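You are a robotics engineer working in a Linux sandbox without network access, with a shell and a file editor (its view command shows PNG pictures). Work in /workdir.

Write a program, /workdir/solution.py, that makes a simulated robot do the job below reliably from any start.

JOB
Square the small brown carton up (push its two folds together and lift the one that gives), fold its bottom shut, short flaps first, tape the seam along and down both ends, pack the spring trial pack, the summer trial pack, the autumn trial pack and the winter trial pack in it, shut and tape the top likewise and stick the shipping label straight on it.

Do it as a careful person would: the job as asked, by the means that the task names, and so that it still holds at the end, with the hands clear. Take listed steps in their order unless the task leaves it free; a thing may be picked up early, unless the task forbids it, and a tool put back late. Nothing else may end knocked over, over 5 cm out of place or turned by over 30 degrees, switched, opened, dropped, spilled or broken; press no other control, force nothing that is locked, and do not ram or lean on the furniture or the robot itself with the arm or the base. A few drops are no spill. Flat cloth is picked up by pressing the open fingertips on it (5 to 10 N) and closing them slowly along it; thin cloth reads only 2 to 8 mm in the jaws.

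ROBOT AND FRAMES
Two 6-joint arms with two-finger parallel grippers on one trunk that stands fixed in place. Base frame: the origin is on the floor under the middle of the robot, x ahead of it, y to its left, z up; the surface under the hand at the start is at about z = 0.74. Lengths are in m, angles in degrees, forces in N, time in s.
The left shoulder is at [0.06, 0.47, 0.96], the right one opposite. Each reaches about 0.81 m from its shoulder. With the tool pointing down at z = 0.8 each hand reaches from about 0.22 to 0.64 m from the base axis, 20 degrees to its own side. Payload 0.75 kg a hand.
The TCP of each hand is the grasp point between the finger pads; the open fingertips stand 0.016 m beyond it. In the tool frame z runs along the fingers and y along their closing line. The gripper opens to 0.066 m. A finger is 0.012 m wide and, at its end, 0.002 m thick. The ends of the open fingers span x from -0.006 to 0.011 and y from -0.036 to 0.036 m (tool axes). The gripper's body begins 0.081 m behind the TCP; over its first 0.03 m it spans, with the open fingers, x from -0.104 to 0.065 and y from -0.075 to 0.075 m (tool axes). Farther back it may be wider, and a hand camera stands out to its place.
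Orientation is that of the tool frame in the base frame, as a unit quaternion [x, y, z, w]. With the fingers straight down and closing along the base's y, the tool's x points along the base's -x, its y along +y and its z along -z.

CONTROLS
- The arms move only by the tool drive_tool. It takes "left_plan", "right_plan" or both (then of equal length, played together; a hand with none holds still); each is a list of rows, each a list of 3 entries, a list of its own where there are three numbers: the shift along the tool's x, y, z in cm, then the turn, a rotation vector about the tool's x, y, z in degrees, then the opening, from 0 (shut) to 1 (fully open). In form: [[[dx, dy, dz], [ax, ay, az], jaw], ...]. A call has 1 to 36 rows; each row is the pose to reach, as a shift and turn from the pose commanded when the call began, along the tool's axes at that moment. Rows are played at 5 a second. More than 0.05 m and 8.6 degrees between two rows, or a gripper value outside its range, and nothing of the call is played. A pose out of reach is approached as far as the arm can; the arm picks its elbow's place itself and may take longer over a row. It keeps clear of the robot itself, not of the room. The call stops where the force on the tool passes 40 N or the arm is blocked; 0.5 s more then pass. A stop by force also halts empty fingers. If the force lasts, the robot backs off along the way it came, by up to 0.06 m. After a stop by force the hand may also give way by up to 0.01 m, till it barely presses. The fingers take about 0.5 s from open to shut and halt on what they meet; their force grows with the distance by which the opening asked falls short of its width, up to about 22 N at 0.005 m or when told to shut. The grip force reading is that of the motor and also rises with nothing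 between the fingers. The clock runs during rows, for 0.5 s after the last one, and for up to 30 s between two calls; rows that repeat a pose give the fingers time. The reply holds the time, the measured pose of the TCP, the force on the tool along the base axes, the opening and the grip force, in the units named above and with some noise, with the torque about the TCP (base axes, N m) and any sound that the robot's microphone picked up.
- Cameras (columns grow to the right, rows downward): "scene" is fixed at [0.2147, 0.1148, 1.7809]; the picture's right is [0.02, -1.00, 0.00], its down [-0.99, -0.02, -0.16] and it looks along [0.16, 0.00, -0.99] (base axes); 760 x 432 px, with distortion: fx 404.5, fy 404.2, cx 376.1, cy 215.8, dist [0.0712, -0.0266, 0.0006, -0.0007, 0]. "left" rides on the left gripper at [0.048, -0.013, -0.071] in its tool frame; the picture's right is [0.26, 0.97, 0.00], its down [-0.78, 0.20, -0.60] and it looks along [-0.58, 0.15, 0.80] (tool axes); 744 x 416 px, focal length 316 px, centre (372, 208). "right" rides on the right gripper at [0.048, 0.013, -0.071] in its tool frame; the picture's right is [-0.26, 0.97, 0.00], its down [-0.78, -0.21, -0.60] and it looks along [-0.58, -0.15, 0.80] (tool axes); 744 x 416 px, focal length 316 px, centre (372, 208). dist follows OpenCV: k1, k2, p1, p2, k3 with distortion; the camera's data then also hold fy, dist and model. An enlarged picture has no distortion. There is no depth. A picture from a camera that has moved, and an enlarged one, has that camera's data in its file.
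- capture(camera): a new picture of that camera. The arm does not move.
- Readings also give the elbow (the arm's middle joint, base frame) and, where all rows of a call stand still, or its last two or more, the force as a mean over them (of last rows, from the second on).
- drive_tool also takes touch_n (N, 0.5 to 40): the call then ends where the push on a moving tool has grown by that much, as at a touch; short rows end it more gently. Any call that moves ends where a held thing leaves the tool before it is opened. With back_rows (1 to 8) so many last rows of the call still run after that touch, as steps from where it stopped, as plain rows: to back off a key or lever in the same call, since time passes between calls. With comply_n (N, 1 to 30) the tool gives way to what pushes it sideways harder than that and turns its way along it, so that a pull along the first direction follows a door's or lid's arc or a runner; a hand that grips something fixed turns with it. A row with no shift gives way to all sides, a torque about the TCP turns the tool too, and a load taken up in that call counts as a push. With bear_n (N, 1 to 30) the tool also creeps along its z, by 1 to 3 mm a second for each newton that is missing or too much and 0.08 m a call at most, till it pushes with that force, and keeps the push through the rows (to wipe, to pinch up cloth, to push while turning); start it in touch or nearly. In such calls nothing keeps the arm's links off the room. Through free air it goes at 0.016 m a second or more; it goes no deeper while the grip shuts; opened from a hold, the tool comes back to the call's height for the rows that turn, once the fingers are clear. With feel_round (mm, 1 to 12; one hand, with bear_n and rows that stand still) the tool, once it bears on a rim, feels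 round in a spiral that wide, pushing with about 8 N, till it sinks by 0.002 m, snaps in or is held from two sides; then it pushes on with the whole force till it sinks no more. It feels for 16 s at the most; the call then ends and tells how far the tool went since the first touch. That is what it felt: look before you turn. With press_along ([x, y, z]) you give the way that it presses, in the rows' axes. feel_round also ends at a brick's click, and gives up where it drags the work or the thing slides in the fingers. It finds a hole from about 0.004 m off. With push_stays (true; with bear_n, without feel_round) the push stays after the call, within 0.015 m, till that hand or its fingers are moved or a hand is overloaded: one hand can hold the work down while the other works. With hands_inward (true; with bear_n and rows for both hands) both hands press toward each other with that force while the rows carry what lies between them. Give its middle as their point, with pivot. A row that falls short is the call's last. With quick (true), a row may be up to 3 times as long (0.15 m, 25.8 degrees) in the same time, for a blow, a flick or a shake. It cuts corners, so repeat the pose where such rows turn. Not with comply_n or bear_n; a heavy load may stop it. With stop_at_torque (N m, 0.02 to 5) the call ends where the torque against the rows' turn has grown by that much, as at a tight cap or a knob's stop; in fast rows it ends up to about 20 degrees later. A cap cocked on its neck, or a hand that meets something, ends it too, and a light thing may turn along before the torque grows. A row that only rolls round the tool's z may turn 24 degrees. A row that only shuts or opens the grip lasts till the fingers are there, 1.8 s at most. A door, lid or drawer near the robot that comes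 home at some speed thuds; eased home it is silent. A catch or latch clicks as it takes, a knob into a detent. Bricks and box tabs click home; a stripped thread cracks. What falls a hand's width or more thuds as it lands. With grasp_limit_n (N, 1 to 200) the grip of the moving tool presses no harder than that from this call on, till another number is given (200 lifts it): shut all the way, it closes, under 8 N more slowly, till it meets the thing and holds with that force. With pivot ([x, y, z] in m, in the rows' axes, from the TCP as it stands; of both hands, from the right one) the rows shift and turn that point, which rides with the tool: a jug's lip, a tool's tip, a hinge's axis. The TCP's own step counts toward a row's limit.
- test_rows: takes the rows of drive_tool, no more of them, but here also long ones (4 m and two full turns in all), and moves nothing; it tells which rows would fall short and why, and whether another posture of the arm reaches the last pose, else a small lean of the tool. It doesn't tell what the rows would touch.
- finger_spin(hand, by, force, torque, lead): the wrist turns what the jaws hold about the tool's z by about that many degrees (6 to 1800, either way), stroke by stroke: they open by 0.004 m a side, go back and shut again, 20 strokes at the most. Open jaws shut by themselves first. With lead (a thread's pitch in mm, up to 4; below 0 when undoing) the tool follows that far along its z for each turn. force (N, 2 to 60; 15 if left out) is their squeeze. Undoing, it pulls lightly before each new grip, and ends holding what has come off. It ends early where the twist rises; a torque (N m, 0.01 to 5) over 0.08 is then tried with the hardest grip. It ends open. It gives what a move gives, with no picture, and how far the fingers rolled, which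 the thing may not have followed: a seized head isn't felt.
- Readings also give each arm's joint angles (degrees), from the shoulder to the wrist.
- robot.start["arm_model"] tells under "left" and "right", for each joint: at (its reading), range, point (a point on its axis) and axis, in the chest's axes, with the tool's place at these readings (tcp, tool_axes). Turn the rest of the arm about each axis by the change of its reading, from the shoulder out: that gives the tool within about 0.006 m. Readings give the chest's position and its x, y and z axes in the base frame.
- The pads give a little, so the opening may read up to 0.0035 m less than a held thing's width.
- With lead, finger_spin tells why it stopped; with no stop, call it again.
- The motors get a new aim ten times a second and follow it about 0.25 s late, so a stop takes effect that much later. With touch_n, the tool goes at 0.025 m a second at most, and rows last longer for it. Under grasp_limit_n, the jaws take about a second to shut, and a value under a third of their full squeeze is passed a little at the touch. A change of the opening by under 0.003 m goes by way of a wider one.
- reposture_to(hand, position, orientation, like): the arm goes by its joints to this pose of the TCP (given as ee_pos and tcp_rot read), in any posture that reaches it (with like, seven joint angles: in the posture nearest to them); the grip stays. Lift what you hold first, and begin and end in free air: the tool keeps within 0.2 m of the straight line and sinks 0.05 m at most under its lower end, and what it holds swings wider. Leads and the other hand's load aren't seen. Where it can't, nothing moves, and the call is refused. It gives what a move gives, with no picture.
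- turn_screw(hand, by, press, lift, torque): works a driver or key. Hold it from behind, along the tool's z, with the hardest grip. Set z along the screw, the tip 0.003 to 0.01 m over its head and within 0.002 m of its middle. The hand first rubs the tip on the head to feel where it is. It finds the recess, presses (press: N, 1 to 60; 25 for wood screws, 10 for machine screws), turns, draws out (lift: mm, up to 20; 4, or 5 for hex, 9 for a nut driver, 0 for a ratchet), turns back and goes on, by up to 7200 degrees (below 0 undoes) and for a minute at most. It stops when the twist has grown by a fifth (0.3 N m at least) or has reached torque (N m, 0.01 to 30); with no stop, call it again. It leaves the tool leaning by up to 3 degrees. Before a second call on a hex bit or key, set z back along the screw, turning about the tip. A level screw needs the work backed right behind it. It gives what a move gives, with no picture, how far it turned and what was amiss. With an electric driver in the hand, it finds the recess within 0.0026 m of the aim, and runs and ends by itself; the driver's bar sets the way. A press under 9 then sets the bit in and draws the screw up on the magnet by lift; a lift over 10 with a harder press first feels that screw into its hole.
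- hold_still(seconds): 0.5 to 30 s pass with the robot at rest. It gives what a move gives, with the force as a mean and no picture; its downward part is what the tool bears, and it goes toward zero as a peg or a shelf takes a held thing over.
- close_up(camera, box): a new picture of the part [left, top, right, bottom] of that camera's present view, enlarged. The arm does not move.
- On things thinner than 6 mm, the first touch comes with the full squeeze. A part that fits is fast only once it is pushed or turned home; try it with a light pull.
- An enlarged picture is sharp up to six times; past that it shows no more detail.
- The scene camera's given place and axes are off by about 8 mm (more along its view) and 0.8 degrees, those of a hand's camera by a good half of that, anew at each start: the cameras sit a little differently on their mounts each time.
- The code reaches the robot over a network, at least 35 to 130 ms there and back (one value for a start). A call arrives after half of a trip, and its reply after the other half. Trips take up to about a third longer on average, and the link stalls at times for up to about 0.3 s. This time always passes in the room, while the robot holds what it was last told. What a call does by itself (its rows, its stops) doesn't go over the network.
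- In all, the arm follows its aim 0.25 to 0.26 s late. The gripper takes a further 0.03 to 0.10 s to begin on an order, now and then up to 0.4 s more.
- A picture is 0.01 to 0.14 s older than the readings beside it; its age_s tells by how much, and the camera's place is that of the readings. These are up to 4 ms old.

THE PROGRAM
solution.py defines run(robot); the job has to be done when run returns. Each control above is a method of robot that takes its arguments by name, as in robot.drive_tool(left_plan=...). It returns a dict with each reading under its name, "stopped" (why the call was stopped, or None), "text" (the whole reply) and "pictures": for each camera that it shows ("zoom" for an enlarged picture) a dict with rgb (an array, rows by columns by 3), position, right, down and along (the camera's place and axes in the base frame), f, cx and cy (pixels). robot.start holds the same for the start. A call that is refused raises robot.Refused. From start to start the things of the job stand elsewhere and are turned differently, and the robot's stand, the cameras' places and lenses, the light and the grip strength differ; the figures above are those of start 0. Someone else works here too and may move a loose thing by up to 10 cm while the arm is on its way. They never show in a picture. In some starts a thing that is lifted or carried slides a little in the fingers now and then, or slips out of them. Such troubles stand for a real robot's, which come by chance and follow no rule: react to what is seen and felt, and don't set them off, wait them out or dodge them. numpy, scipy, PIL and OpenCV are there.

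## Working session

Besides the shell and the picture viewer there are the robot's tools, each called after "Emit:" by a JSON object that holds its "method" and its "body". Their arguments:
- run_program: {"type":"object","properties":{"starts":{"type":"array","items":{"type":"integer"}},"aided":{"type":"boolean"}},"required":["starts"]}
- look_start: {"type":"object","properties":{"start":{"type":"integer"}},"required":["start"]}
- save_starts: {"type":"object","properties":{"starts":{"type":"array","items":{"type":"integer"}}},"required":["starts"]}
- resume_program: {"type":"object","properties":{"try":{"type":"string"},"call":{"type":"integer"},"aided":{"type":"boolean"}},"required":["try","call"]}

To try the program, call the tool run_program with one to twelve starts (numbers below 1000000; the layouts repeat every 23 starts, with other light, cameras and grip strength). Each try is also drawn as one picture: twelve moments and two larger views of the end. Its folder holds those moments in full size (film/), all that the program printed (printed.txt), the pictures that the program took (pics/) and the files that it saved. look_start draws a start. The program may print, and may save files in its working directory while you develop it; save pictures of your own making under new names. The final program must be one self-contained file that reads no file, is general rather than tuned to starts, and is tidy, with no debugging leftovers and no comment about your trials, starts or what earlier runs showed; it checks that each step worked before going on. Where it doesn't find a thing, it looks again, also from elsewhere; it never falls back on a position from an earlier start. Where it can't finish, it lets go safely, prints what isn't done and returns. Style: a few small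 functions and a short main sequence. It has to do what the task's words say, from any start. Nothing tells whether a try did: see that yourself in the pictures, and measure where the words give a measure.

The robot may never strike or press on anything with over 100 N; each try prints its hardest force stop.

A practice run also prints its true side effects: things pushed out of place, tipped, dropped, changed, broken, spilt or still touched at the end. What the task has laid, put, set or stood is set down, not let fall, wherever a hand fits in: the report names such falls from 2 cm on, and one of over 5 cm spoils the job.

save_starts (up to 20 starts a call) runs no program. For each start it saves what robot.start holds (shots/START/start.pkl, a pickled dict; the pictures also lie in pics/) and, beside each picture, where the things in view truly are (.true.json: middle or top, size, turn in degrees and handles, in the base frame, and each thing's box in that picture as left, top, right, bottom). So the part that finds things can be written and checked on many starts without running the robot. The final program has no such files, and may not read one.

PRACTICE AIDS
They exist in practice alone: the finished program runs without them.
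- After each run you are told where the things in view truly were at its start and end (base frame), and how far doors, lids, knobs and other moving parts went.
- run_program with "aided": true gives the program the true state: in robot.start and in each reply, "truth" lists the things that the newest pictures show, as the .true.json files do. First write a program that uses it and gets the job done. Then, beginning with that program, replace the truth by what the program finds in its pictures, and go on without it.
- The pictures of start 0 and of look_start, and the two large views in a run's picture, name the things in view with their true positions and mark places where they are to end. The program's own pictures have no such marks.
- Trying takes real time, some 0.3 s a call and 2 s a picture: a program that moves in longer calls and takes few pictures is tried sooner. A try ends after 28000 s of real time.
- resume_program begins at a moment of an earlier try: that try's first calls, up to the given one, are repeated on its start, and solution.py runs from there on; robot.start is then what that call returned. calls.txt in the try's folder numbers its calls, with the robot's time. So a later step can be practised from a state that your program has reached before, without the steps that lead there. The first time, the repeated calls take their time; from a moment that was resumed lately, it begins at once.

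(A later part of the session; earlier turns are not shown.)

```bash
cd /workdir && wc -l src/*.py tmp/x3.py && cat b.sh bx.sh d.sh && cat src/core.py
```

```text
   58 src/aided.py
  205 src/core.py
  124 src/dev.py
   78 src/dev0.py
  468 src/eye.py
  813 src/job.py
  141 src/rig.py
   16 src/things.py
   25 tmp/x3.py
 1928 total
#!/bin/bash
# build solution.py for an experiment: b.sh 'job(robot,...)'
cd /workdir; rm -f tmp/counter; cat src/core.py src/things.py src/rig.py $(ls src/eye.py 2>/dev/null) src/job.py src/dev.py src/aided.py > solution.py; printf "def run(robot):\n    guarded(lambda: $1)\n" >> solution.py; python3 -m py_compile solution.py && date
#!/bin/bash
# build with an extra experiment file: bx.sh file 'call'
cd /workdir; rm -f tmp/counter; cat src/core.py src/things.py src/rig.py $(ls src/eye.py 2>/dev/null) src/job.py src/dev.py src/aided.py $1 > solution.py; printf "def run(robot):\n    guarded(lambda: $2)\n" >> solution.py; python3 -m py_compile solution.py && date
#!/bin/bash
cd /workdir; cat src/core.py src/things.py src/rig.py $(ls src/eye.py 2>/dev/null) src/job.py src/dev.py > tmp/dry.py; echo "$1" >> tmp/dry.py; python3 tmp/dry.py
import re

import cv2
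import numpy as np
from scipy.optimize import least_squares
from scipy.spatial.transform import Rotation

SIDES = ("left", "right")
TABLE = 0.74
TIP = 0.016                      # fingertips beyond the TCP
JAW = 0.066                      # widest opening
LIMITS = np.array([[-175, 175], [-104, 70], [2, 178], [-175, 175], [-105, 126], [-175, 175]], float)
UPPER, CRANK, FORE, HAND = 0.3059, 11.23, 0.3, 0.2
X, Y, Z = np.eye(3)
STIFF = np.radians([68, 320, 300, 120, 200, 1000])       # of the joints, in N m per degree
EASY = np.array([0, 0, 90, 0, 60, 0.0])


class Failed(Exception):
    """A step of the job cannot be done."""


class Stopped(Failed):
    """A move has ended early."""


class Slipped(Failed):
    """What a hand carried has left it."""


# ---------------------------------------------------------------- geometry

def unit(v):
    v = np.asarray(v, float)
    return v / np.linalg.norm(v)


def wrap(a, period=360.0):
    return (a + period / 2) % period - period / 2


def sind(a):
    return np.sin(np.radians(a))


def cosd(a):
    return np.cos(np.radians(a))


def heading(v):
    return float(np.degrees(np.arctan2(v[1], v[0])))


def shift(*p):
    T = np.eye(4)
    T[:3, 3] = p[0] if len(p) == 1 else p
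    return T


def turn(axis, angle, about=(0, 0, 0)):
    T = np.eye(4)
    T[:3, :3] = cv2.Rodrigues(unit(axis) * np.radians(angle))[0]
    T[:3, 3] = np.asarray(about, float) - T[:3, :3] @ about
    return T


def rotvec(T):
    return Rotation.from_matrix(T[:3, :3]).as_rotvec(degrees=True)


def twist(v):
    """Pose from a shift (m) and a rotation vector (degrees)."""
    T = shift(v[:3])
    T[:3, :3] = cv2.Rodrigues(np.radians(np.asarray(v[3:6], float)))[0]
    return T


def inv(T):
    return np.linalg.inv(T)


def apply(T, points):
    return np.asarray(points, float) @ T[:3, :3].T + T[:3, 3]


def tool(p, z, x=None, y=None):
    """Pose at p with its z axis along z and its x (or y) axis as near as may be to the one given."""
    z = unit(z)
    y = unit(np.cross(z, x)) if y is None else unit(np.cross(z, np.cross(y, z)))
    T = shift(p)
    T[:3, :3] = np.column_stack([np.cross(y, z), y, z])
    return T


def finger(p, toward, lean, roll=0.0):
    """Fingertips at p, pointing down and leaning toward a heading; at no roll the hand's camera is underneath."""
    return shift(p) @ turn(Z, toward) @ turn(Y, 180 - lean) @ turn(Z, roll) @ shift(0, 0, -TIP)


def place(x, y, yaw=0.0, z=TABLE):
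    return shift(x, y, z) @ turn(Z, yaw)


def numbers(T):
    return [T[0, 3], T[1, 3], heading(T[:3, 0])]


def lifted(T, height):
    return shift(0, 0, height) @ T


def close(A, B, distance, angle):
    return np.linalg.norm(A[:2, 3] - B[:2, 3]) < distance and abs(wrap(heading(A[:3, 0]) - heading(B[:3, 0]))) < angle


# -------------------------------------------------------------- kinematics

def mirror(side):
    return 1.0 if side == "right" else -1.0


def shoulder(side):
    return np.array([0.06, -0.47 * mirror(side), 0.96])


def links(side, q):
    """Frames of the elbow, the wrist and the TCP for joint angles q."""
    s = mirror(side)
    elbow = shift(shoulder(side)) @ turn(Z, s * q[0]) @ turn(Y, q[1]) @ shift(UPPER * sind(CRANK), 0, UPPER * cosd(CRANK))
    wrist = elbow @ turn(Y, q[2] - 90) @ shift(FORE, 0, 0) @ turn(X, s * q[3]) @ turn(Y, q[4])
    return elbow, wrist, wrist @ turn(X, s * q[5]) @ shift(HAND, 0, 0) @ turn(Y, 90)


def joints(side, T, near):
    """Joint angles for the pose T that continue from the angles near; None if it is too far away."""
    s = mirror(side)
    w = T[:3, 3] - HAND * T[:3, 2] - shoulder(side)
    d = np.linalg.norm(w)
    if not 0.05 < d < UPPER + FORE - 0.002:
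        return None
    yaw = heading(w)
    lean = heading([w[2], np.hypot(w[0], w[1])]) - np.degrees(np.arccos((UPPER**2 + d * d - FORE**2) / (2 * UPPER * d)))
    pitch = lean + 90 - np.degrees(np.arccos((UPPER**2 + FORE**2 - d * d) / (2 * UPPER * FORE)))
    M = turn(Y, -pitch) @ turn(Z, -yaw) @ T @ turn(Y, -90)
    a, b, c = heading([-M[2, 0], M[1, 0]]), np.degrees(np.arccos(np.clip(M[0, 0], -1, 1))), heading([M[0, 2], M[0, 1]])
    options = [np.array([s * yaw, lean - CRANK, pitch + 90 - lean + CRANK,
                         near[3] + wrap(s * a + k - near[3]), -b if k else b, near[5] + wrap(s * c + k - near[5])])
               for k in (0, 180)]
    return min(options, key=lambda q: np.abs(q - near).sum())


def posture(side, T, flipped=False):
    """Joint angles for the pose T with the wrist bent the usual way, or the other way."""
    q = joints(side, T, np.zeros(6))
    if q is not None and (q[4] < 0) != flipped:
        q[3:] = wrap(q[3] + 180), -q[4], wrap(q[5] + 180)
    return q


def margin(q):
    """Degrees to the nearest joint limit."""
    return -99.0 if q is None else float(min((q - LIMITS[:, 0]).min(), (LIMITS[:, 1] - q).min()))


def yielding(side, q, force, point=(0, 0, 0)):
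    """By how many degrees the soft joints have to be aimed off for a point of the tool to exert this force."""
    J = np.array([apply(links(side, q + d)[2], point) - apply(links(side, q)[2], point) for d in 0.01 * np.eye(6)]) / 0.01
    return np.degrees(J) @ force / STIFF


def give(side, q, force):
    """How far the aim has to lie beyond the TCP for the soft arm to exert this force."""
    return 100 * (links(side, q + yielding(side, q, force) / 100)[2] - links(side, q)[2])[:3, 3]


def biased(side, T, bias, near):
    """Where the tool is if the joints are turned by the bias from the angles that give the pose T."""
    q = joints(side, T, near)
    q = near if q is None else q
    return links(side, q + bias)[2] @ inv(links(side, q)[2]) @ T


def between(A, B, step, angle, count=None):
    """Poses from A (left out) to B: a straight line, the fingers swinging the shortest way while they roll."""
    axis = np.cross(A[:3, 2], B[:3, 2])
    swing = heading([A[:3, 2] @ B[:3, 2], np.linalg.norm(axis)])
    axis = axis if swing > 1e-6 else X
    roll = heading((turn(axis, swing) @ A)[:3, :3].T @ B[:3, 0])
    n = count or int(max(1, np.ceil(np.linalg.norm(B[:3, 3] - A[:3, 3]) / step), np.ceil(np.hypot(swing, roll) / angle)))
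    poses = []
    for t in np.arange(1, n + 1) / n:
        T = turn(axis, swing * t) @ A @ turn(Z, roll * t)
        T[:3, 3] = A[:3, 3] + t * (B[:3, 3] - A[:3, 3])
        poses.append(T)
    return poses


def follow(side, poses, q):
    """The least margin to the joint limits along the poses, and the joint angles at their end."""
    worst = 99.0
    for T in poses:
        p = joints(side, T, q)
        worst = min(worst, margin(p))
        q = q if p is None else p
    return worst, q
```

```bash
cd /workdir && cat src/things.py src/rig.py
```

```text
# ------------------------------------------------------------------ things

LENGTH, WIDTH, HEIGHT, FLAP, BOARD = 0.22, 0.15, 0.101, 0.075, 0.0035
HINGE = (0.1118, 0.0768)               # from the carton's middle to the hinges of its short and its long flaps
UPRIGHT, UPSIDE_DOWN = HEIGHT + 0.004, HEIGHT + FLAP + 0.001       # heights of the upper hinges, where the carton's frame is
OPEN, FOLDED, SHUT = "open", "folded", "shut"
PACKS = ("spring", "summer", "autumn", "winter")
PACK = np.array([0.052, 0.09, 0.04])
LABEL = (0.114, 0.076)
FEEDER = np.array([0.145, 0.125, 0.075])
BODY = np.array([[x, y * side, z] for side in (-1, 0, 1) for x, y, z in (                # corners of the gripper's body
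    (0.015, 0.075, -0.068), (-0.015, 0.075, -0.068), (0.068, 0.03, -0.065), (0.045, 0.03, -0.05), (-0.104, 0.02, -0.09), (-0.06, 0.02, -0.09))])
HANDLE, ROLLER = np.array([-0.078, -0.024, 0]), np.array([0.106, -0.06, 0])     # from the middle of the gun's roll
GUN_WEIGHT = 5.0


# ------------------------------------------------------------------ motion

def lowest(T):
    """Height of the lowest point of a hand."""
    return apply(T, np.vstack([BODY, TIP * Z]))[:, 2].min()


class Rig:
    """The robot, moved by true poses in the base frame."""

    def __init__(self, robot):
        self.robot, self.last, self.load = robot, robot.start, None
        self.bias = {s: np.zeros(6) for s in SIDES}       # true joint angles less their readings
        self.rest = {s: finger([0.27, -0.43 * mirror(s), 1.02], 0, 10) for s in SIDES}
        self.sent = {s: self.reading(s) for s in SIDES}
        self.jaw = {s: float(np.clip(round(self.width(s) / JAW, 1), 0, 1)) for s in SIDES}

    @property
    def aim(self):
        return {s: self.true(s, T) for s, T in self.sent.items()}

    def true(self, side, T):
        return biased(side, T, self.bias[side], self.angles(side))

    def reading(self, side):
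        T = shift(self.last[side + "_ee_pos"])
        T[:3, :3] = Rotation.from_quat(self.last[side + "_tcp_rot"]).as_matrix()
        return T

    def pose(self, side):
        return self.true(side, self.reading(side))

    def angles(self, side):
        return np.delete(np.array(self.last[side + "_joint angles"], float), 2)

    def width(self, side):
        return self.last[side + "_gripper_width"]

    def force(self, side):
        return np.array(self.last[side + "_ft_force"])

    def legs(self, side, ways, step, angle):
        """Start, end, number of rows and opening for each of the ways: a pose, an opening, both, or None to wait."""
        A, jaw, q, legs = self.sent[side], self.jaw[side], self.angles(side), []
        for way in ways:
            B, jaw = way if isinstance(way, tuple) else (None, jaw if way is None else way) if np.ndim(way) == 0 else (way, jaw)
            if B is not None:
                worst, q = follow(side, between(A, B, 0.03, 7), q); self.warn(side, worst, B, q)
            B = A if B is None else biased(side, B, -self.bias[side], q)
            legs.append((A, B, len(between(A, B, step, angle)), jaw))
            A = B
        return legs

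    def warn(self, *a):
        pass

    def move(self, left=None, right=None, step=0.03, angle=7.0, **options):
        """Take one or both hands through their ways, in step with each other. Returns False if stopped early."""
        plans = {s: w if isinstance(w, list) else [w] for s, w in zip(SIDES, (left, right)) if w is not None}
        count = max(len(w) for w in plans.values())
        legs = {s: self.legs(s, w + [None] * (count - len(w)), step, angle) for s, w in plans.items()}
        rows = {s: [] for s in plans}
        for k in range(count):
            n = max(legs[s][k][2] for s in plans)
            for s in plans:
                A, B, _, jaw = legs[s][k]
                rows[s] += [(T, jaw) for T in between(A, B, step, angle, n)]
        total = len(next(iter(rows.values())))
        size = int(np.ceil(total / np.ceil(total / 36)))
        return all(self.play({s: r[k:k + size] for s, r in rows.items()}, options) for k in range(0, total, size))

    def go(self, side, *ways, **options):
        return self.move(**{side: list(ways)}, **options)

    def glide(self, jaw=None, rate=8.0, **goals):
        """Go through free air to a goal (pose, joint angles) for one or both hands, turning all joints evenly."""
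        starts = {s: joints(s, self.aim[s], self.angles(s)) for s in goals}
        starts = {s: self.angles(s) if q is None else q for s, q in starts.items()}
        if any(margin(q) < 0 for _, q in goals.values()):
            raise Failed("a pose is out of reach")
        count = max(np.abs(q - starts[s]).max() / rate for s, (_, q) in goals.items())
        for _ in range(2):
            count, paths = int(count + 1), {}
            for s, (T, q) in goals.items():
                path = [links(s, p)[2] for p in np.linspace(starts[s], q, count + 1)]
                paths[s] = [lifted(P, max(0, min(lowest(path[0]), lowest(T)) - lowest(P))) for P in path[:-1]] + [T]
            count *= max([1] + [len(between(A, B, 0.0042, 0.79)) / 10 for path in paths.values() for A, B in zip(path, path[1:])])
        self.move(**{s: [(T, self.jaw[s] if jaw is None else jaw) for T in path[1:]] for s, path in paths.items()}, step=0.045, angle=8.3)

    def fly(self, left=None, right=None, jaw=None):
        self.glide(jaw, **{s: (T, posture(s, T)) for s, T in zip(SIDES, (left, right)) if T is not None})

    def play(self, rows, options):
        plans = {}
        for s, r in rows.items():
            steps = [(inv(self.sent[s]) @ T, jaw) for T, jaw in r]
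            plans[s + "_plan"] = [[(100 * D[:3, 3]).tolist(), rotvec(D).tolist(), float(jaw)] for D, jaw in steps]
        self.last = self.robot.drive_tool(**plans, **options)
        text, why = self.last["text"], self.last["stopped"]
        stopped, before = "out of reach" in text or why, self.aim
        for s, r in rows.items():
            self.sent[s], self.jaw[s] = self.reached(s, r) if stopped else r[-1]
        if stopped and "row's line" not in text:
            self.sent.update({s: self.reading(s) for s in (SIDES if why else rows)})
        short = np.array(re.findall(r"row (\d+): [^;]*; short by ([\d.]+) m and ([\d.]+) degrees", text), float).reshape(-1, 3)
        if why and "held thing left" in why:
            if self.load and "(%s hand" % self.load[0] in why:
                load, self.load = self.load[1], None
                raise Slipped(load + " has slipped out of the fingers")
            return self.resume(rows, int(re.search(r"row (\d+)", why).group(1)) - 1, before, options)
        if len(short) and not why and (short[:, 1:] < [0.012, 7]).all() and short[0, 0] > (len(r) > 1):
            return short[0, 0] == len(r) or self.resume(rows, int(short[0, 0]), {}, options)
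        if stopped and not options.get("touch_n"):
            raise Stopped(why or "a pose is out of reach")
        return not stopped

    def resume(self, rows, done, others, options):
        rest = {s: [(self.true(s, T), jaw) for T, jaw in r[done:] or r[-1:]] for s, r in rows.items()}
        return self.move(**{**others, **rest}, **options)

    def reached(self, side, rows):
        """The point of the rows' path nearest to where the tool stopped."""
        now, A, near = self.reading(side), self.sent[side], []
        for B, jaw in rows:
            near += [(T, jaw) for T in [A] + between(A, B, 0.001, 0.5)]
            A = B
        return min(near, key=lambda r: np.linalg.norm(r[0][:3, 3] - now[:3, 3]) + 0.002 * np.linalg.norm(rotvec(inv(r[0]) @ now)))

    def look(self, camera, box=None):
        if box is None:
            return self.robot.capture(camera=camera)["pictures"][camera]
        return self.robot.close_up(camera=camera, box=box)["pictures"]["zoom"]

    def repose(self, side, T, q):
        """Go to a pose by the joints, ending in the posture nearest to the joint angles q."""
        T = biased(side, T, -self.bias[side], q)
        self.last = self.robot.reposture_to(hand=side, position=T[:3, 3].tolist(), like=np.insert(q, 2, 0).tolist(),
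                                            orientation=Rotation.from_matrix(T[:3, :3]).as_quat().tolist())
        self.sent[side] = T
```

```bash
cd /workdir && sed -n 1,420p src/job.py
```

```text
# ------------------------------------------------------------ shared moves

OPENING = (0.405, -0.06, -93, 0.13)    # x, y, heading and least distance from the table's edge: for the flat carton,
FOLDING = (0.34, 0.005, -86, 0.07)     # for work on its flaps
TAPING = (0.38, -0.113, -42, 0.11)     # and along its seam


def site(eye, x, y, yaw, room):
    return place(max(x, eye.edge + room), y, yaw)


def inward(side):
    """Heading, in the carton's frame, from a hand's own end of the carton to its middle."""
    return 90 + 90 * mirror(side)


def both(rig, pose, *ways, **options):
    """Move both hands alike; pose(side, *way) gives a hand's pose and opening for each of the ways."""
    rig.move(**{s: [pose(s, *way) for way in ways] for s in SIDES}, **options)


def feel(rig, side, way, force=6):
    """Move until something is touched; False if nothing is."""
    return not rig.go(side, shift(way) @ rig.aim[side], step=0.004, touch_n=force)


def bear(rig, force, tries=7, **ways):
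    """Push on with one or both hands, each along its own way, until they read this force; returns what was added to the aims."""
    start = dict(rig.aim)
    for _ in range(tries):
        missing = {s: min(10, force + rig.force(s) @ way) for s, way in ways.items()}
        missing = {s: m for s, m in missing.items() if not -5 < m < 2.5}
        if not missing:
            break
        rig.move(**{s: pushing(rig, s, rig.aim[s], 0.7 * m * ways[s]) for s, m in missing.items()}, step=0.006)
    return {s: shift(rig.aim[s][:3, 3] - start[s][:3, 3]) for s in ways}


def pushing(rig, side, T, force):
    """Where to aim for a hand that is held at T to exert this force."""
    return shift(give(side, rig.angles(side), force)) @ T


def settle(rig, side, T, tolerance=0.002):
    """Bring the measured pose to T by aiming off; returns that offset, which also holds for poses nearby."""
    for _ in range(4):
        error = T[:3, 3] - rig.pose(side)[:3, 3]
        twisted = rotvec(T @ inv(rig.pose(side)))
        if np.linalg.norm(error) < tolerance and np.linalg.norm(twisted) < 2.5:
            break
        A = twist([0, 0, 0, *(0.7 * twisted)]) @ rig.aim[side]
        A[:3, 3] = rig.aim[side][:3, 3] + 0.9 * error
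        rig.go(side, A)
    return rig.aim[side] @ inv(T)


def park(rig, *sides):
    rig.fly(**{s: rig.rest[s] for s in sides or SIDES}, jaw=1.0)


def let_go(rig):
    """Set down what is carried, ease the fingers open, draw both hands back and park them."""
    if rig.load:
        side, rig.load = rig.load[0], None
        feel(rig, side, (TABLE - rig.pose(side)[2, 3]) * Z, 8)
    back = {s: rig.pose(s) @ shift(0, 0, -0.05) for s in SIDES}
    for ways in ({s: (rig.pose(s), min(1.0, rig.width(s) / JAW + 0.25)) for s in SIDES}, back,
                 {s: lifted(T, max(0.0, 1.03 - T[2, 3])) for s, T in back.items()}):
        try:
            rig.move(**ways, step=0.012)
        except Stopped:
            continue
    for s in SIDES:
        rig.repose(s, rig.rest[s], posture(s, rig.rest[s]))
    park(rig)


def persist(rig, eye, step, *arguments, tries=3):
    """Do a step; where it goes wrong, let go and start it afresh from what is then seen."""
    for left in reversed(range(tries)):
        try:
            return step(rig, eye, *arguments)
        except (Failed, rig.robot.Refused) as trouble:
            print("%s: %s" % (step.__name__.replace("_", " "), trouble))
            let_go(rig)
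            if not left:
                raise


def approach(rig, find, T, above, jaw=1.0):
    """Bring both hands to above(side, T) and look again, following the thing if it has been moved."""
    for _ in range(4):
        rig.fly(**{s: above(s, T) for s in SIDES}, jaw=jaw)
        T, before = find(), T
        if close(T, before, 0.015, 6):
            return T
    raise Failed("the carton does not stay where it was seen")


def get_bearings(rig, eye):
    eye.choose_rest()
    park(rig)
    eye.calibrate(eye.show("left") + eye.show("right"))
    eye.find_edge()
    for s in SIDES:
        eye.trim_wrist(s)


# ------------------------------------------------------------------- packs

def outline(P, size, n=5):
    """Points all over the footprint of a thing."""
    grid = np.linspace(-0.5, 0.5, n)
    return apply(P, [[a * size[0], b * size[1], 0] for a in grid for b in grid])


def gap(P, size, points):
    """Least distance from the points to a block that stands at P."""
    p = apply(inv(P), points) - [0, 0, size[2] / 2]
    return np.linalg.norm(np.maximum(np.abs(p) - np.array(size) / 2, 0), axis=1).min()


def strain(T, others=()):
    """How hard a pose is for the left arm: zero in the middle of its range and well clear of other things."""
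    q, body = posture("left", T), apply(T, BODY)
    room = min([body[:, 2].min() - TABLE] + [gap(P, size, body) for P, size in others])
    if margin(q) < 2 or room < 0.004:
        return np.inf
    return max(0, 45 - q[2]) + max(0, 25 - margin(q)) + max(0, 20 - q[4]) + 0.03 * abs(q[5]) + max(0, 30 - 1500 * room)


def easiest(P, grips, others=()):
    """Of grips (cost, pose in the pack's frame), the pose that suits the arm best, and what it costs in all."""
    best = None, np.inf
    for cost, grip in sorted(grips, key=lambda g: g[0]):
        if cost < best[1]:
            cost += max(strain(P @ grip, others), strain(lifted(P @ grip @ shift(0, 0, -0.075), 0.05)))
            best = (grip, cost) if cost < best[1] else best
    return best


def any_grips(size):
    return [(0.4 * abs(lean) + 1.5 * abs(tilt) + 300 * abs(off),
             turn(Z, way) @ shift(off, 0, size[2] - 0.004) @ turn(X, tilt) @ turn(Y, 180 - lean))
            for way in (90, -90) for lean in range(-49, 50, 7) for tilt in (0, -6, 6, -11, 11, -16, 16) for off in (0, -0.022, 0.022)]


def packing_grips(size):
    """Upright and off the pack's middle, so that the gripper's body fits between the carton's short flaps."""
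    return [(0, turn(Z, way) @ shift(0.022, 0, size[2]) @ turn(Y, 180)) for way in (90, -90)]


def take_pack(rig, eye, name, grips, others, found=None):
    """Lift a pack with the left hand; returns its size and the grip."""
    def over(P, back):
        return P @ grip @ shift(0, 0, -back)

    for _ in range(4):
        P, size = found or eye.pack(name)
        grip = easiest(P, grips(size), others)[0]
        if grip is None:
            raise Failed("the %s pack is out of reach" % name)
        rig.fly(lifted(over(P, 0.075), 0.05), jaw=1.0)
        rig.go("left", over(P, 0.075))
        if eye.pack_stays(name, P, size):
            break
        rig.go("left", lifted(rig.aim["left"], 0.05))
        park(rig, "left")
        found = None
    else:
        raise Failed("the %s pack does not stay where it was seen" % name)
    settle(rig, "left", over(P, 0.04))
    if feel(rig, "left", 0.04 * over(P, 0)[:3, 2], 14):
        raise Failed("a finger has come down on the %s pack" % name)
    rig.go("left", 0.0)
    if abs(rig.width("left") - size[0]) > 0.008:
        raise Failed("the %s pack is not between the fingers" % name)
    rig.load = "left", "the %s pack" % name
    rig.go("left", lifted(over(P, 0), 0.03), lifted(over(P, 0.06), 0.07), step=0.015)
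    return size, grip


def free_spot(eye, others, size, grip):
    """A place on the left of the table with room for the fingers, from where the pack can be packed."""
    points = np.vstack([outline(P, s) for P, s in others])

    def room(P):
        x, y, _ = outline(P, size, 2).T
        return min(gap(P, size + [0.035, 0, 0], points), x.min() - eye.edge, 0.485 - y.max(), y.min() - 0.185)

    def worth(P):
        return 2000 * min(room(P), 0.025) - strain(P @ grip, others) - easiest(P, packing_grips(size), others)[1]

    spots = [place(x, y, yaw) for x in np.arange(0.27, 0.6, 0.02) for y in np.arange(0.22, 0.46, 0.02) for yaw in range(-180, 180, 30)]
    return max(sorted(spots, key=room)[-300:], key=worth)


def set_aside(rig, eye, name):
    """Move a pack that lies where the carton needs room, or that cannot be packed from where it lies."""
    (P, size), others = eye.pack(name), eye.obstacles(name)
    if outline(P, size, 2)[:, 1].min() > 0.18 and easiest(P, packing_grips(size), others)[1] < 45:
        return
    size, grip = take_pack(rig, eye, name, any_grips, others, (P, size))
    grip = tool(grip[:3, 3], grip[:3, 2] * [0, 1, 1], y=X * np.sign(grip[0, 1]))
    T = free_spot(eye, others, size, grip) @ grip
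    rig.fly(lifted(T, 0.12))
    rig.go("left", lifted(T, 0.02), step=0.02)
    settle(rig, "left", lifted(T, 0.02), 0.004)
    feel(rig, "left", -0.03 * Z)
    rig.load = None
    rig.go("left", 1.0)
    rig.go("left", lifted(rig.aim["left"], 0.1), step=0.025)
    park(rig, "left")


def spread_flap(rig, eye):
    """Bend the far long flap outward, while the other hand holds the near one, so that the gripper fits in."""
    def at(side, B, out, z, jaw=0.4):
        return B @ finger([0, -mirror(side) * (HINGE[1] + out), z], inward(side), 25 if side == "right" else 38, 180), jaw

    B, (_, far) = eye.box(OPEN)
    if far < -12:
        return
    B = approach(rig, lambda: eye.box(OPEN)[0], B, lambda s, B: at(s, B, 0, 0.14)[0])
    for far, near, step in (([(0, 0.09, 1), (0, 0.048, 1)], [(0, 0.09, 1), (0, 0.028, 1)], 0.015),
                            ([(0.012, 0.047), (0.042, 0.038), (0.066, 0.022), (0.066, 0.022)], [(0.012, 0.028), (0.038, 0.028), (0.045, 0.028)], 0.008),
                            ([(0.042, 0.038), (0.022, 0.046), (0.022, 0.12, 0.8)], [(0.02, 0.028), (0, 0.03), (0, 0.12, 0.8)], 0.012)):
        rig.move([at("left", B, *w) for w in far], [at("right", B, *w) for w in near], step=step)
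    park(rig)
    if eye.box(OPEN)[1][1] > -10:
        raise Failed("the long flap has not stayed open")


def put_in(rig, eye, name):
    """Set a pack on the lower of the two piles at the carton's ends."""
    piles = {end: sum(height for e, height in eye.packed.values() if e == end) for end in (1, -1)}
    end, B = min(piles, key=piles.get), eye.box(OPEN)[0]
    size, _ = take_pack(rig, eye, name, packing_grips, eye.obstacles(name))
    low, eye.packed[name] = 0.004 - HEIGHT + piles[end] + size[2], (end, size[2])

    def at(u, z):
        v, lean = np.interp(z, [-0.047, 0.013], [0.002, 0.014]), np.interp(z, [0.06, 0.14], [0, 14])
        return B @ shift(0, v, z) @ turn([0.5, -1, 0], lean) @ turn(Z, 90 + 90 * end) @ shift(0.022 - u, 0, 0) @ turn(Y, 180)

    rig.go("left", lifted(rig.aim["left"], 0.09), step=0.025)
    rig.fly(at(0.035, 0.15))
    off = settle(rig, "left", at(0.035, 0.135), 0.003)
    rig.go("left", off @ at(0.035, low + 0.09), off @ at(0.035, low + 0.055), step=0.018)
    rig.go("left", off @ at(0.058, low + 0.048), off @ at(0.058, low + 0.02), off @ at(0.058, low), None, step=0.01)
    rig.load = None
    rig.go("left", 1.0)
    rig.go("left", off @ at(0.056, low + 0.03), off @ at(0.04, low + 0.06), off @ at(0.04, 0.14), step=0.02)
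    park(rig, "left")


def pack(rig, eye, name):
    if name in eye.packed and eye.in_carton(name):
        return
    eye.packed.pop(name, None)
    put_in(rig, eye, name)
    if not eye.in_carton(name):
        raise Failed("the %s pack is not in the carton" % name)


# --------------------------------------------------- squaring the carton up

def drag_flat(rig, eye):
    """Press on the flat carton with both hands and slide it to where it is opened."""
    goal = site(eye, *OPENING)
    for _ in range(5):
        C = eye.tube(changed=True)[0]
        if close(C, goal, 0.02, 6):
            return C
        by = wrap(heading(goal[:3, 0]) - heading(C[:3, 0]))
        by = np.clip(1.1 * by + np.clip(by, -4, 4), -56, 56)                  # the soft arms fall short

        def at(side, C, t, z):
            a, b = apply(C, [0.075, 0, 0.012]), apply(goal, [0.075, 0, 0.012])
            toward = 90 * mirror(side) + by * (t - 0.5)
            return finger(a + t * (b - a) + [-0.1 * cosd(toward), -0.1 * sind(toward), z], 50 * mirror(side), 25)

        C = approach(rig, lambda: eye.tube()[0], C, lambda s, C: at(s, C, 0, 0.1), 0.0)
        both(rig, at, (C, 0, 0.008))
        off = bear(rig, 15, left=-Z, right=-Z)
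        both(rig, lambda s, t: off[s] @ at(s, C, t, 0.008), *[(t,) for t in np.linspace(0, 1, 7)], (1,), step=0.012)
        both(rig, at, (C, 1, 0.1))
        park(rig)
    raise Failed("the flat carton has not followed the hands")


def fingertip(rig, side):
    """Where the outer fingertip of a hand at a fold is read to be."""
    return apply(rig.pose(side), [0, -mirror(side) * rig.width(side) / 2, TIP])


def table_level(rig, *sides):
    """Touch the table; returns the height above it that is then read for the fingertips."""
    bear(rig, 12, **{s: -Z for s in sides})
    level = {s: fingertip(rig, s)[2] - TABLE for s in sides}
    if max(level.values()) > 0.015:
        raise Failed("the table is not under the fingers")
    return level


def close_in(rig, pose, heights, along):
    """Slant down and inward in short steps, so that no joint sticks, until both fingertips meet the folds at these heights.

    Returns the heights and the distance from the folds that were then aimed at."""
    aims = {s: z + 0.003 for s, z in heights.items()}
    rig.move(**{s: [pose(s, 0.03, z + 0.016), pose(s, 0.042, z + 0.014), pose(s, 0.034, z)] for s, z in aims.items()}, step=0.012)
    for out in (0.028, 0.022, 0.016, *np.arange(0.01, -0.024, -0.005)):
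        errors = {s: TABLE + z - fingertip(rig, s)[2] for s, z in heights.items()}
        aims = {s: np.clip(z + np.clip(0.7 * errors[s], -0.005, 0.0015), heights[s] - 0.01, heights[s] + 0.006) for s, z in aims.items()}
        rig.move(**{s: pose(s, out, z) for s, z in aims.items()}); log("   in %.3f" % out, *[np.round([1000 * (aims[s] - heights[s]), 1000 * (fingertip(rig, s)[2] - TABLE - heights[s]), rig.force(s) @ along], 1) for s in SIDES], np.linalg.norm(fingertip(rig, "left") - fingertip(rig, "right")).round(4))
        if out < 0.012 and (rig.force("right") - rig.force("left")) @ along > 11:
            return aims, out
    raise Failed("a finger has slipped over its fold")


def push_folds(rig, eye):
    """Push the two folds together and lift the right one, which gives; the carton then stays a little open."""
    def pad(C, out, z, lean=30, rolled=0.0):
        """The left hand's outer finger at the left fold; rolling takes the other finger out of the wall's way."""
        T = finger([-LENGTH / 2 - out - 0.005 * rolled, 0, z], -20 * rolled, lean, 80 * rolled - 90)
        return C @ T @ shift(0, -JAW / 2, 0), 1.0

    def lift(C, out, z, angle=0):
        p = [LENGTH / 2 + WIDTH * cosd(angle) + out, 0, WIDTH * sind(angle) - 0.0003 * angle + z]
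        return C @ finger(p, 180, np.interp(angle, [28, 50], [8, 25]), 90), 0.0

    def beside(side, C, out, z):
        return (pad if side == "left" else lift)(C, out, z)

    def squeeze(*ways):
        """Each way is the angle, the force and the left hand's attitude; returns how far apart the folds then are."""
        plans = {"left": [], "right": []}
        for angle, force, *attitude in ways:
            D = C @ shift(WIDTH / 2 * (1 - cosd(min(angle, 42))), 0, 0)
            down = 5 if attitude else 0.2 * force
            for s, (T, jaw), F in (("left", pad(D, 0, aims["left"], *attitude), force * C[:3, 0] - down * Z),
                                   ("right", lift(D, 0, aims["right"], angle), -force * C[:3, 0])):
                plans[s].append((pushing(rig, s, off[s] @ T, F), jaw))
        rig.move(**plans, step=0.007, angle=6)
        return np.linalg.norm(fingertip(rig, "left") - fingertip(rig, "right"))

    C = approach(rig, lambda: eye.tube()[0], drag_flat(rig, eye), lambda s, C: beside(s, C, 0.024, 0.1)[0], 0.0)
    both(rig, beside, (C, 0.024, 0.008))
    level = table_level(rig, *SIDES); log(level)
    for height in (0.004, 0.005, 0.003):                  # the fold gives only if it is pushed between its two layers
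        heights = {"left": level["left"] + height, "right": level["right"] + 0.0045}
        aims, out = close_in(rig, lambda s, out, z: beside(s, C, out, z), heights, C[:3, 0])
        off = {s: shift(mirror(s) * (out + 0.012) * C[:3, 0]) for s in SIDES}
        squeeze((0, 14))
        off = {s: T @ off[s] for s, T in bear(rig, 19, 2, left=C[:3, 0] - 0.2 * Z, right=-C[:3, 0]).items()}; log("h", fingertip(rig, "left")[2] - TABLE - level["left"], *[off[s][:3, 3] for s in SIDES]); eye.note(0)
        if (rig.force("right") - rig.force("left")) @ C[:3, 0] < 24:
            raise Failed("a finger has slipped over its fold")
        flat = np.linalg.norm(fingertip(rig, "left") - fingertip(rig, "right"))
        now = squeeze((10, 14), (21, 14)); log("span", flat, flat - now); eye.note(21)
        if now < flat - 0.002:
            break
        squeeze((10, 10), (0, 4), (0, -8))
    else:
        raise Failed("the fold has not given")
    force = 7
    for ways in ([(22, 30 - 7 * t, t) for t in np.linspace(0, 1, 6)], [(32, 23, 1)], [(44, 25, 1)], [(56, 31, 1)], [(68, 36, 1)], [(80, 38, 1)]):
        squeeze(*[(angle, force, *attitude) for angle, *attitude in ways]); eye.note(ways[0][0]); log("      force", round(force, 1))
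        force += 0.7 * (6 + 70 / ways[0][0] - rig.force("right") @ C[:3, 0])
    squeeze((60, force - 5, 36, 1), (42, force - 7, 33, 1))
    C = C @ shift(0.019, 0, 0)
    rig.move([pad(C, out, z, 30, 1) for out, z in ((0.01, 0.005), (0.03, 0.02), (0.04, 0.11))],
             [lift(C, *way) for way in ((0.008, 0, 28), (0.035, 0.006, 22), (0.035, 0.09, 22))], step=0.015)
    park(rig)


def overbend(rig, eye, C, start):
    """Raise the right fold between the open fingers and, bearing down on it, swing the carton well past square."""
    def brace(C, out, z):
        return C @ finger([-LENGTH / 2 - out, 0, z], -10, 38, -60), 0.0

    def astride(C, angle, drop, out=0.0):
        steep = max(angle, 60)
        u = LENGTH / 2 + WIDTH * cosd(angle) - min(drop, 0.027) * cosd(steep) / sind(steep)
        return C @ finger([u + out, 0, max(0.025, WIDTH * sind(angle) - drop)], 180, 30, 90) @ shift(0, JAW / 2, 0)

    def beside(side, C, z):
        return brace(C, 0.016, z) if side == "left" else (astride(C, start, 0.038 - z, 0.035), 1.0)

    def swing(force, *ways):
        rig.go("right", *[pushing(rig, "right", off @ astride(C, *way), -force * C[:3, 0]) for way in ways], step=0.008)

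    C, off = approach(rig, lambda: eye.tube()[0], C, lambda s, C: beside(s, C, 0.1)[0]), np.eye(4)
    both(rig, beside, (C, 0.008))
    table_level(rig, "left")
    C = C @ shift(-0.012, 0, 0)
    swing(7, *[(angle, 0.017) for angle in (start, 35, 48, 60) if angle >= start])
    for _ in range(8):
        u, _, z = apply(inv(C), fingertip(rig, "right")) - apply(inv(C), fingertip(rig, "left"))
        angle = heading([u - LENGTH, z]); eye.note(round(angle))
        if angle > 84:
            break
        off = shift((rig.aim["right"][:3, 3] - astride(C, angle, 0.017)[:3, 3]) * [1, 1, 0])
        swing(0, (min(angle + 12, 91), 0.017))
    else:
        raise Failed("the walls do not come upright")
    swing(0, (88, 0.03))
    off = bear(rig, 19, right=-Z)["right"] @ shift(off[:3, 3] / 2); eye.note(90)
    top = fingertip(rig, "right")[2]
    rig.go("left", brace(C, 0.04, 0.015), brace(C, 0.11, 0.11), step=0.015); eye.note(91)
    for angle in (104, 116, 124, 131, 137, 143):          # the walls stop dead at 135 degrees
        swing(0, (angle - 4, 0.03), (angle, 0.03)); eye.note(angle); log("    sunk", top - fingertip(rig, "right")[2])
        if top - fingertip(rig, "right")[2] > 0.036:
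            break
        off = bear(rig, 18, 1, right=-Z)["right"] @ off
    off = np.eye(4)
    swing(0, (120, 0.027), (100, 0.02, 0.005), (80, 0.01, 0.015), (80, -0.05, 0.03))
    park(rig)
```

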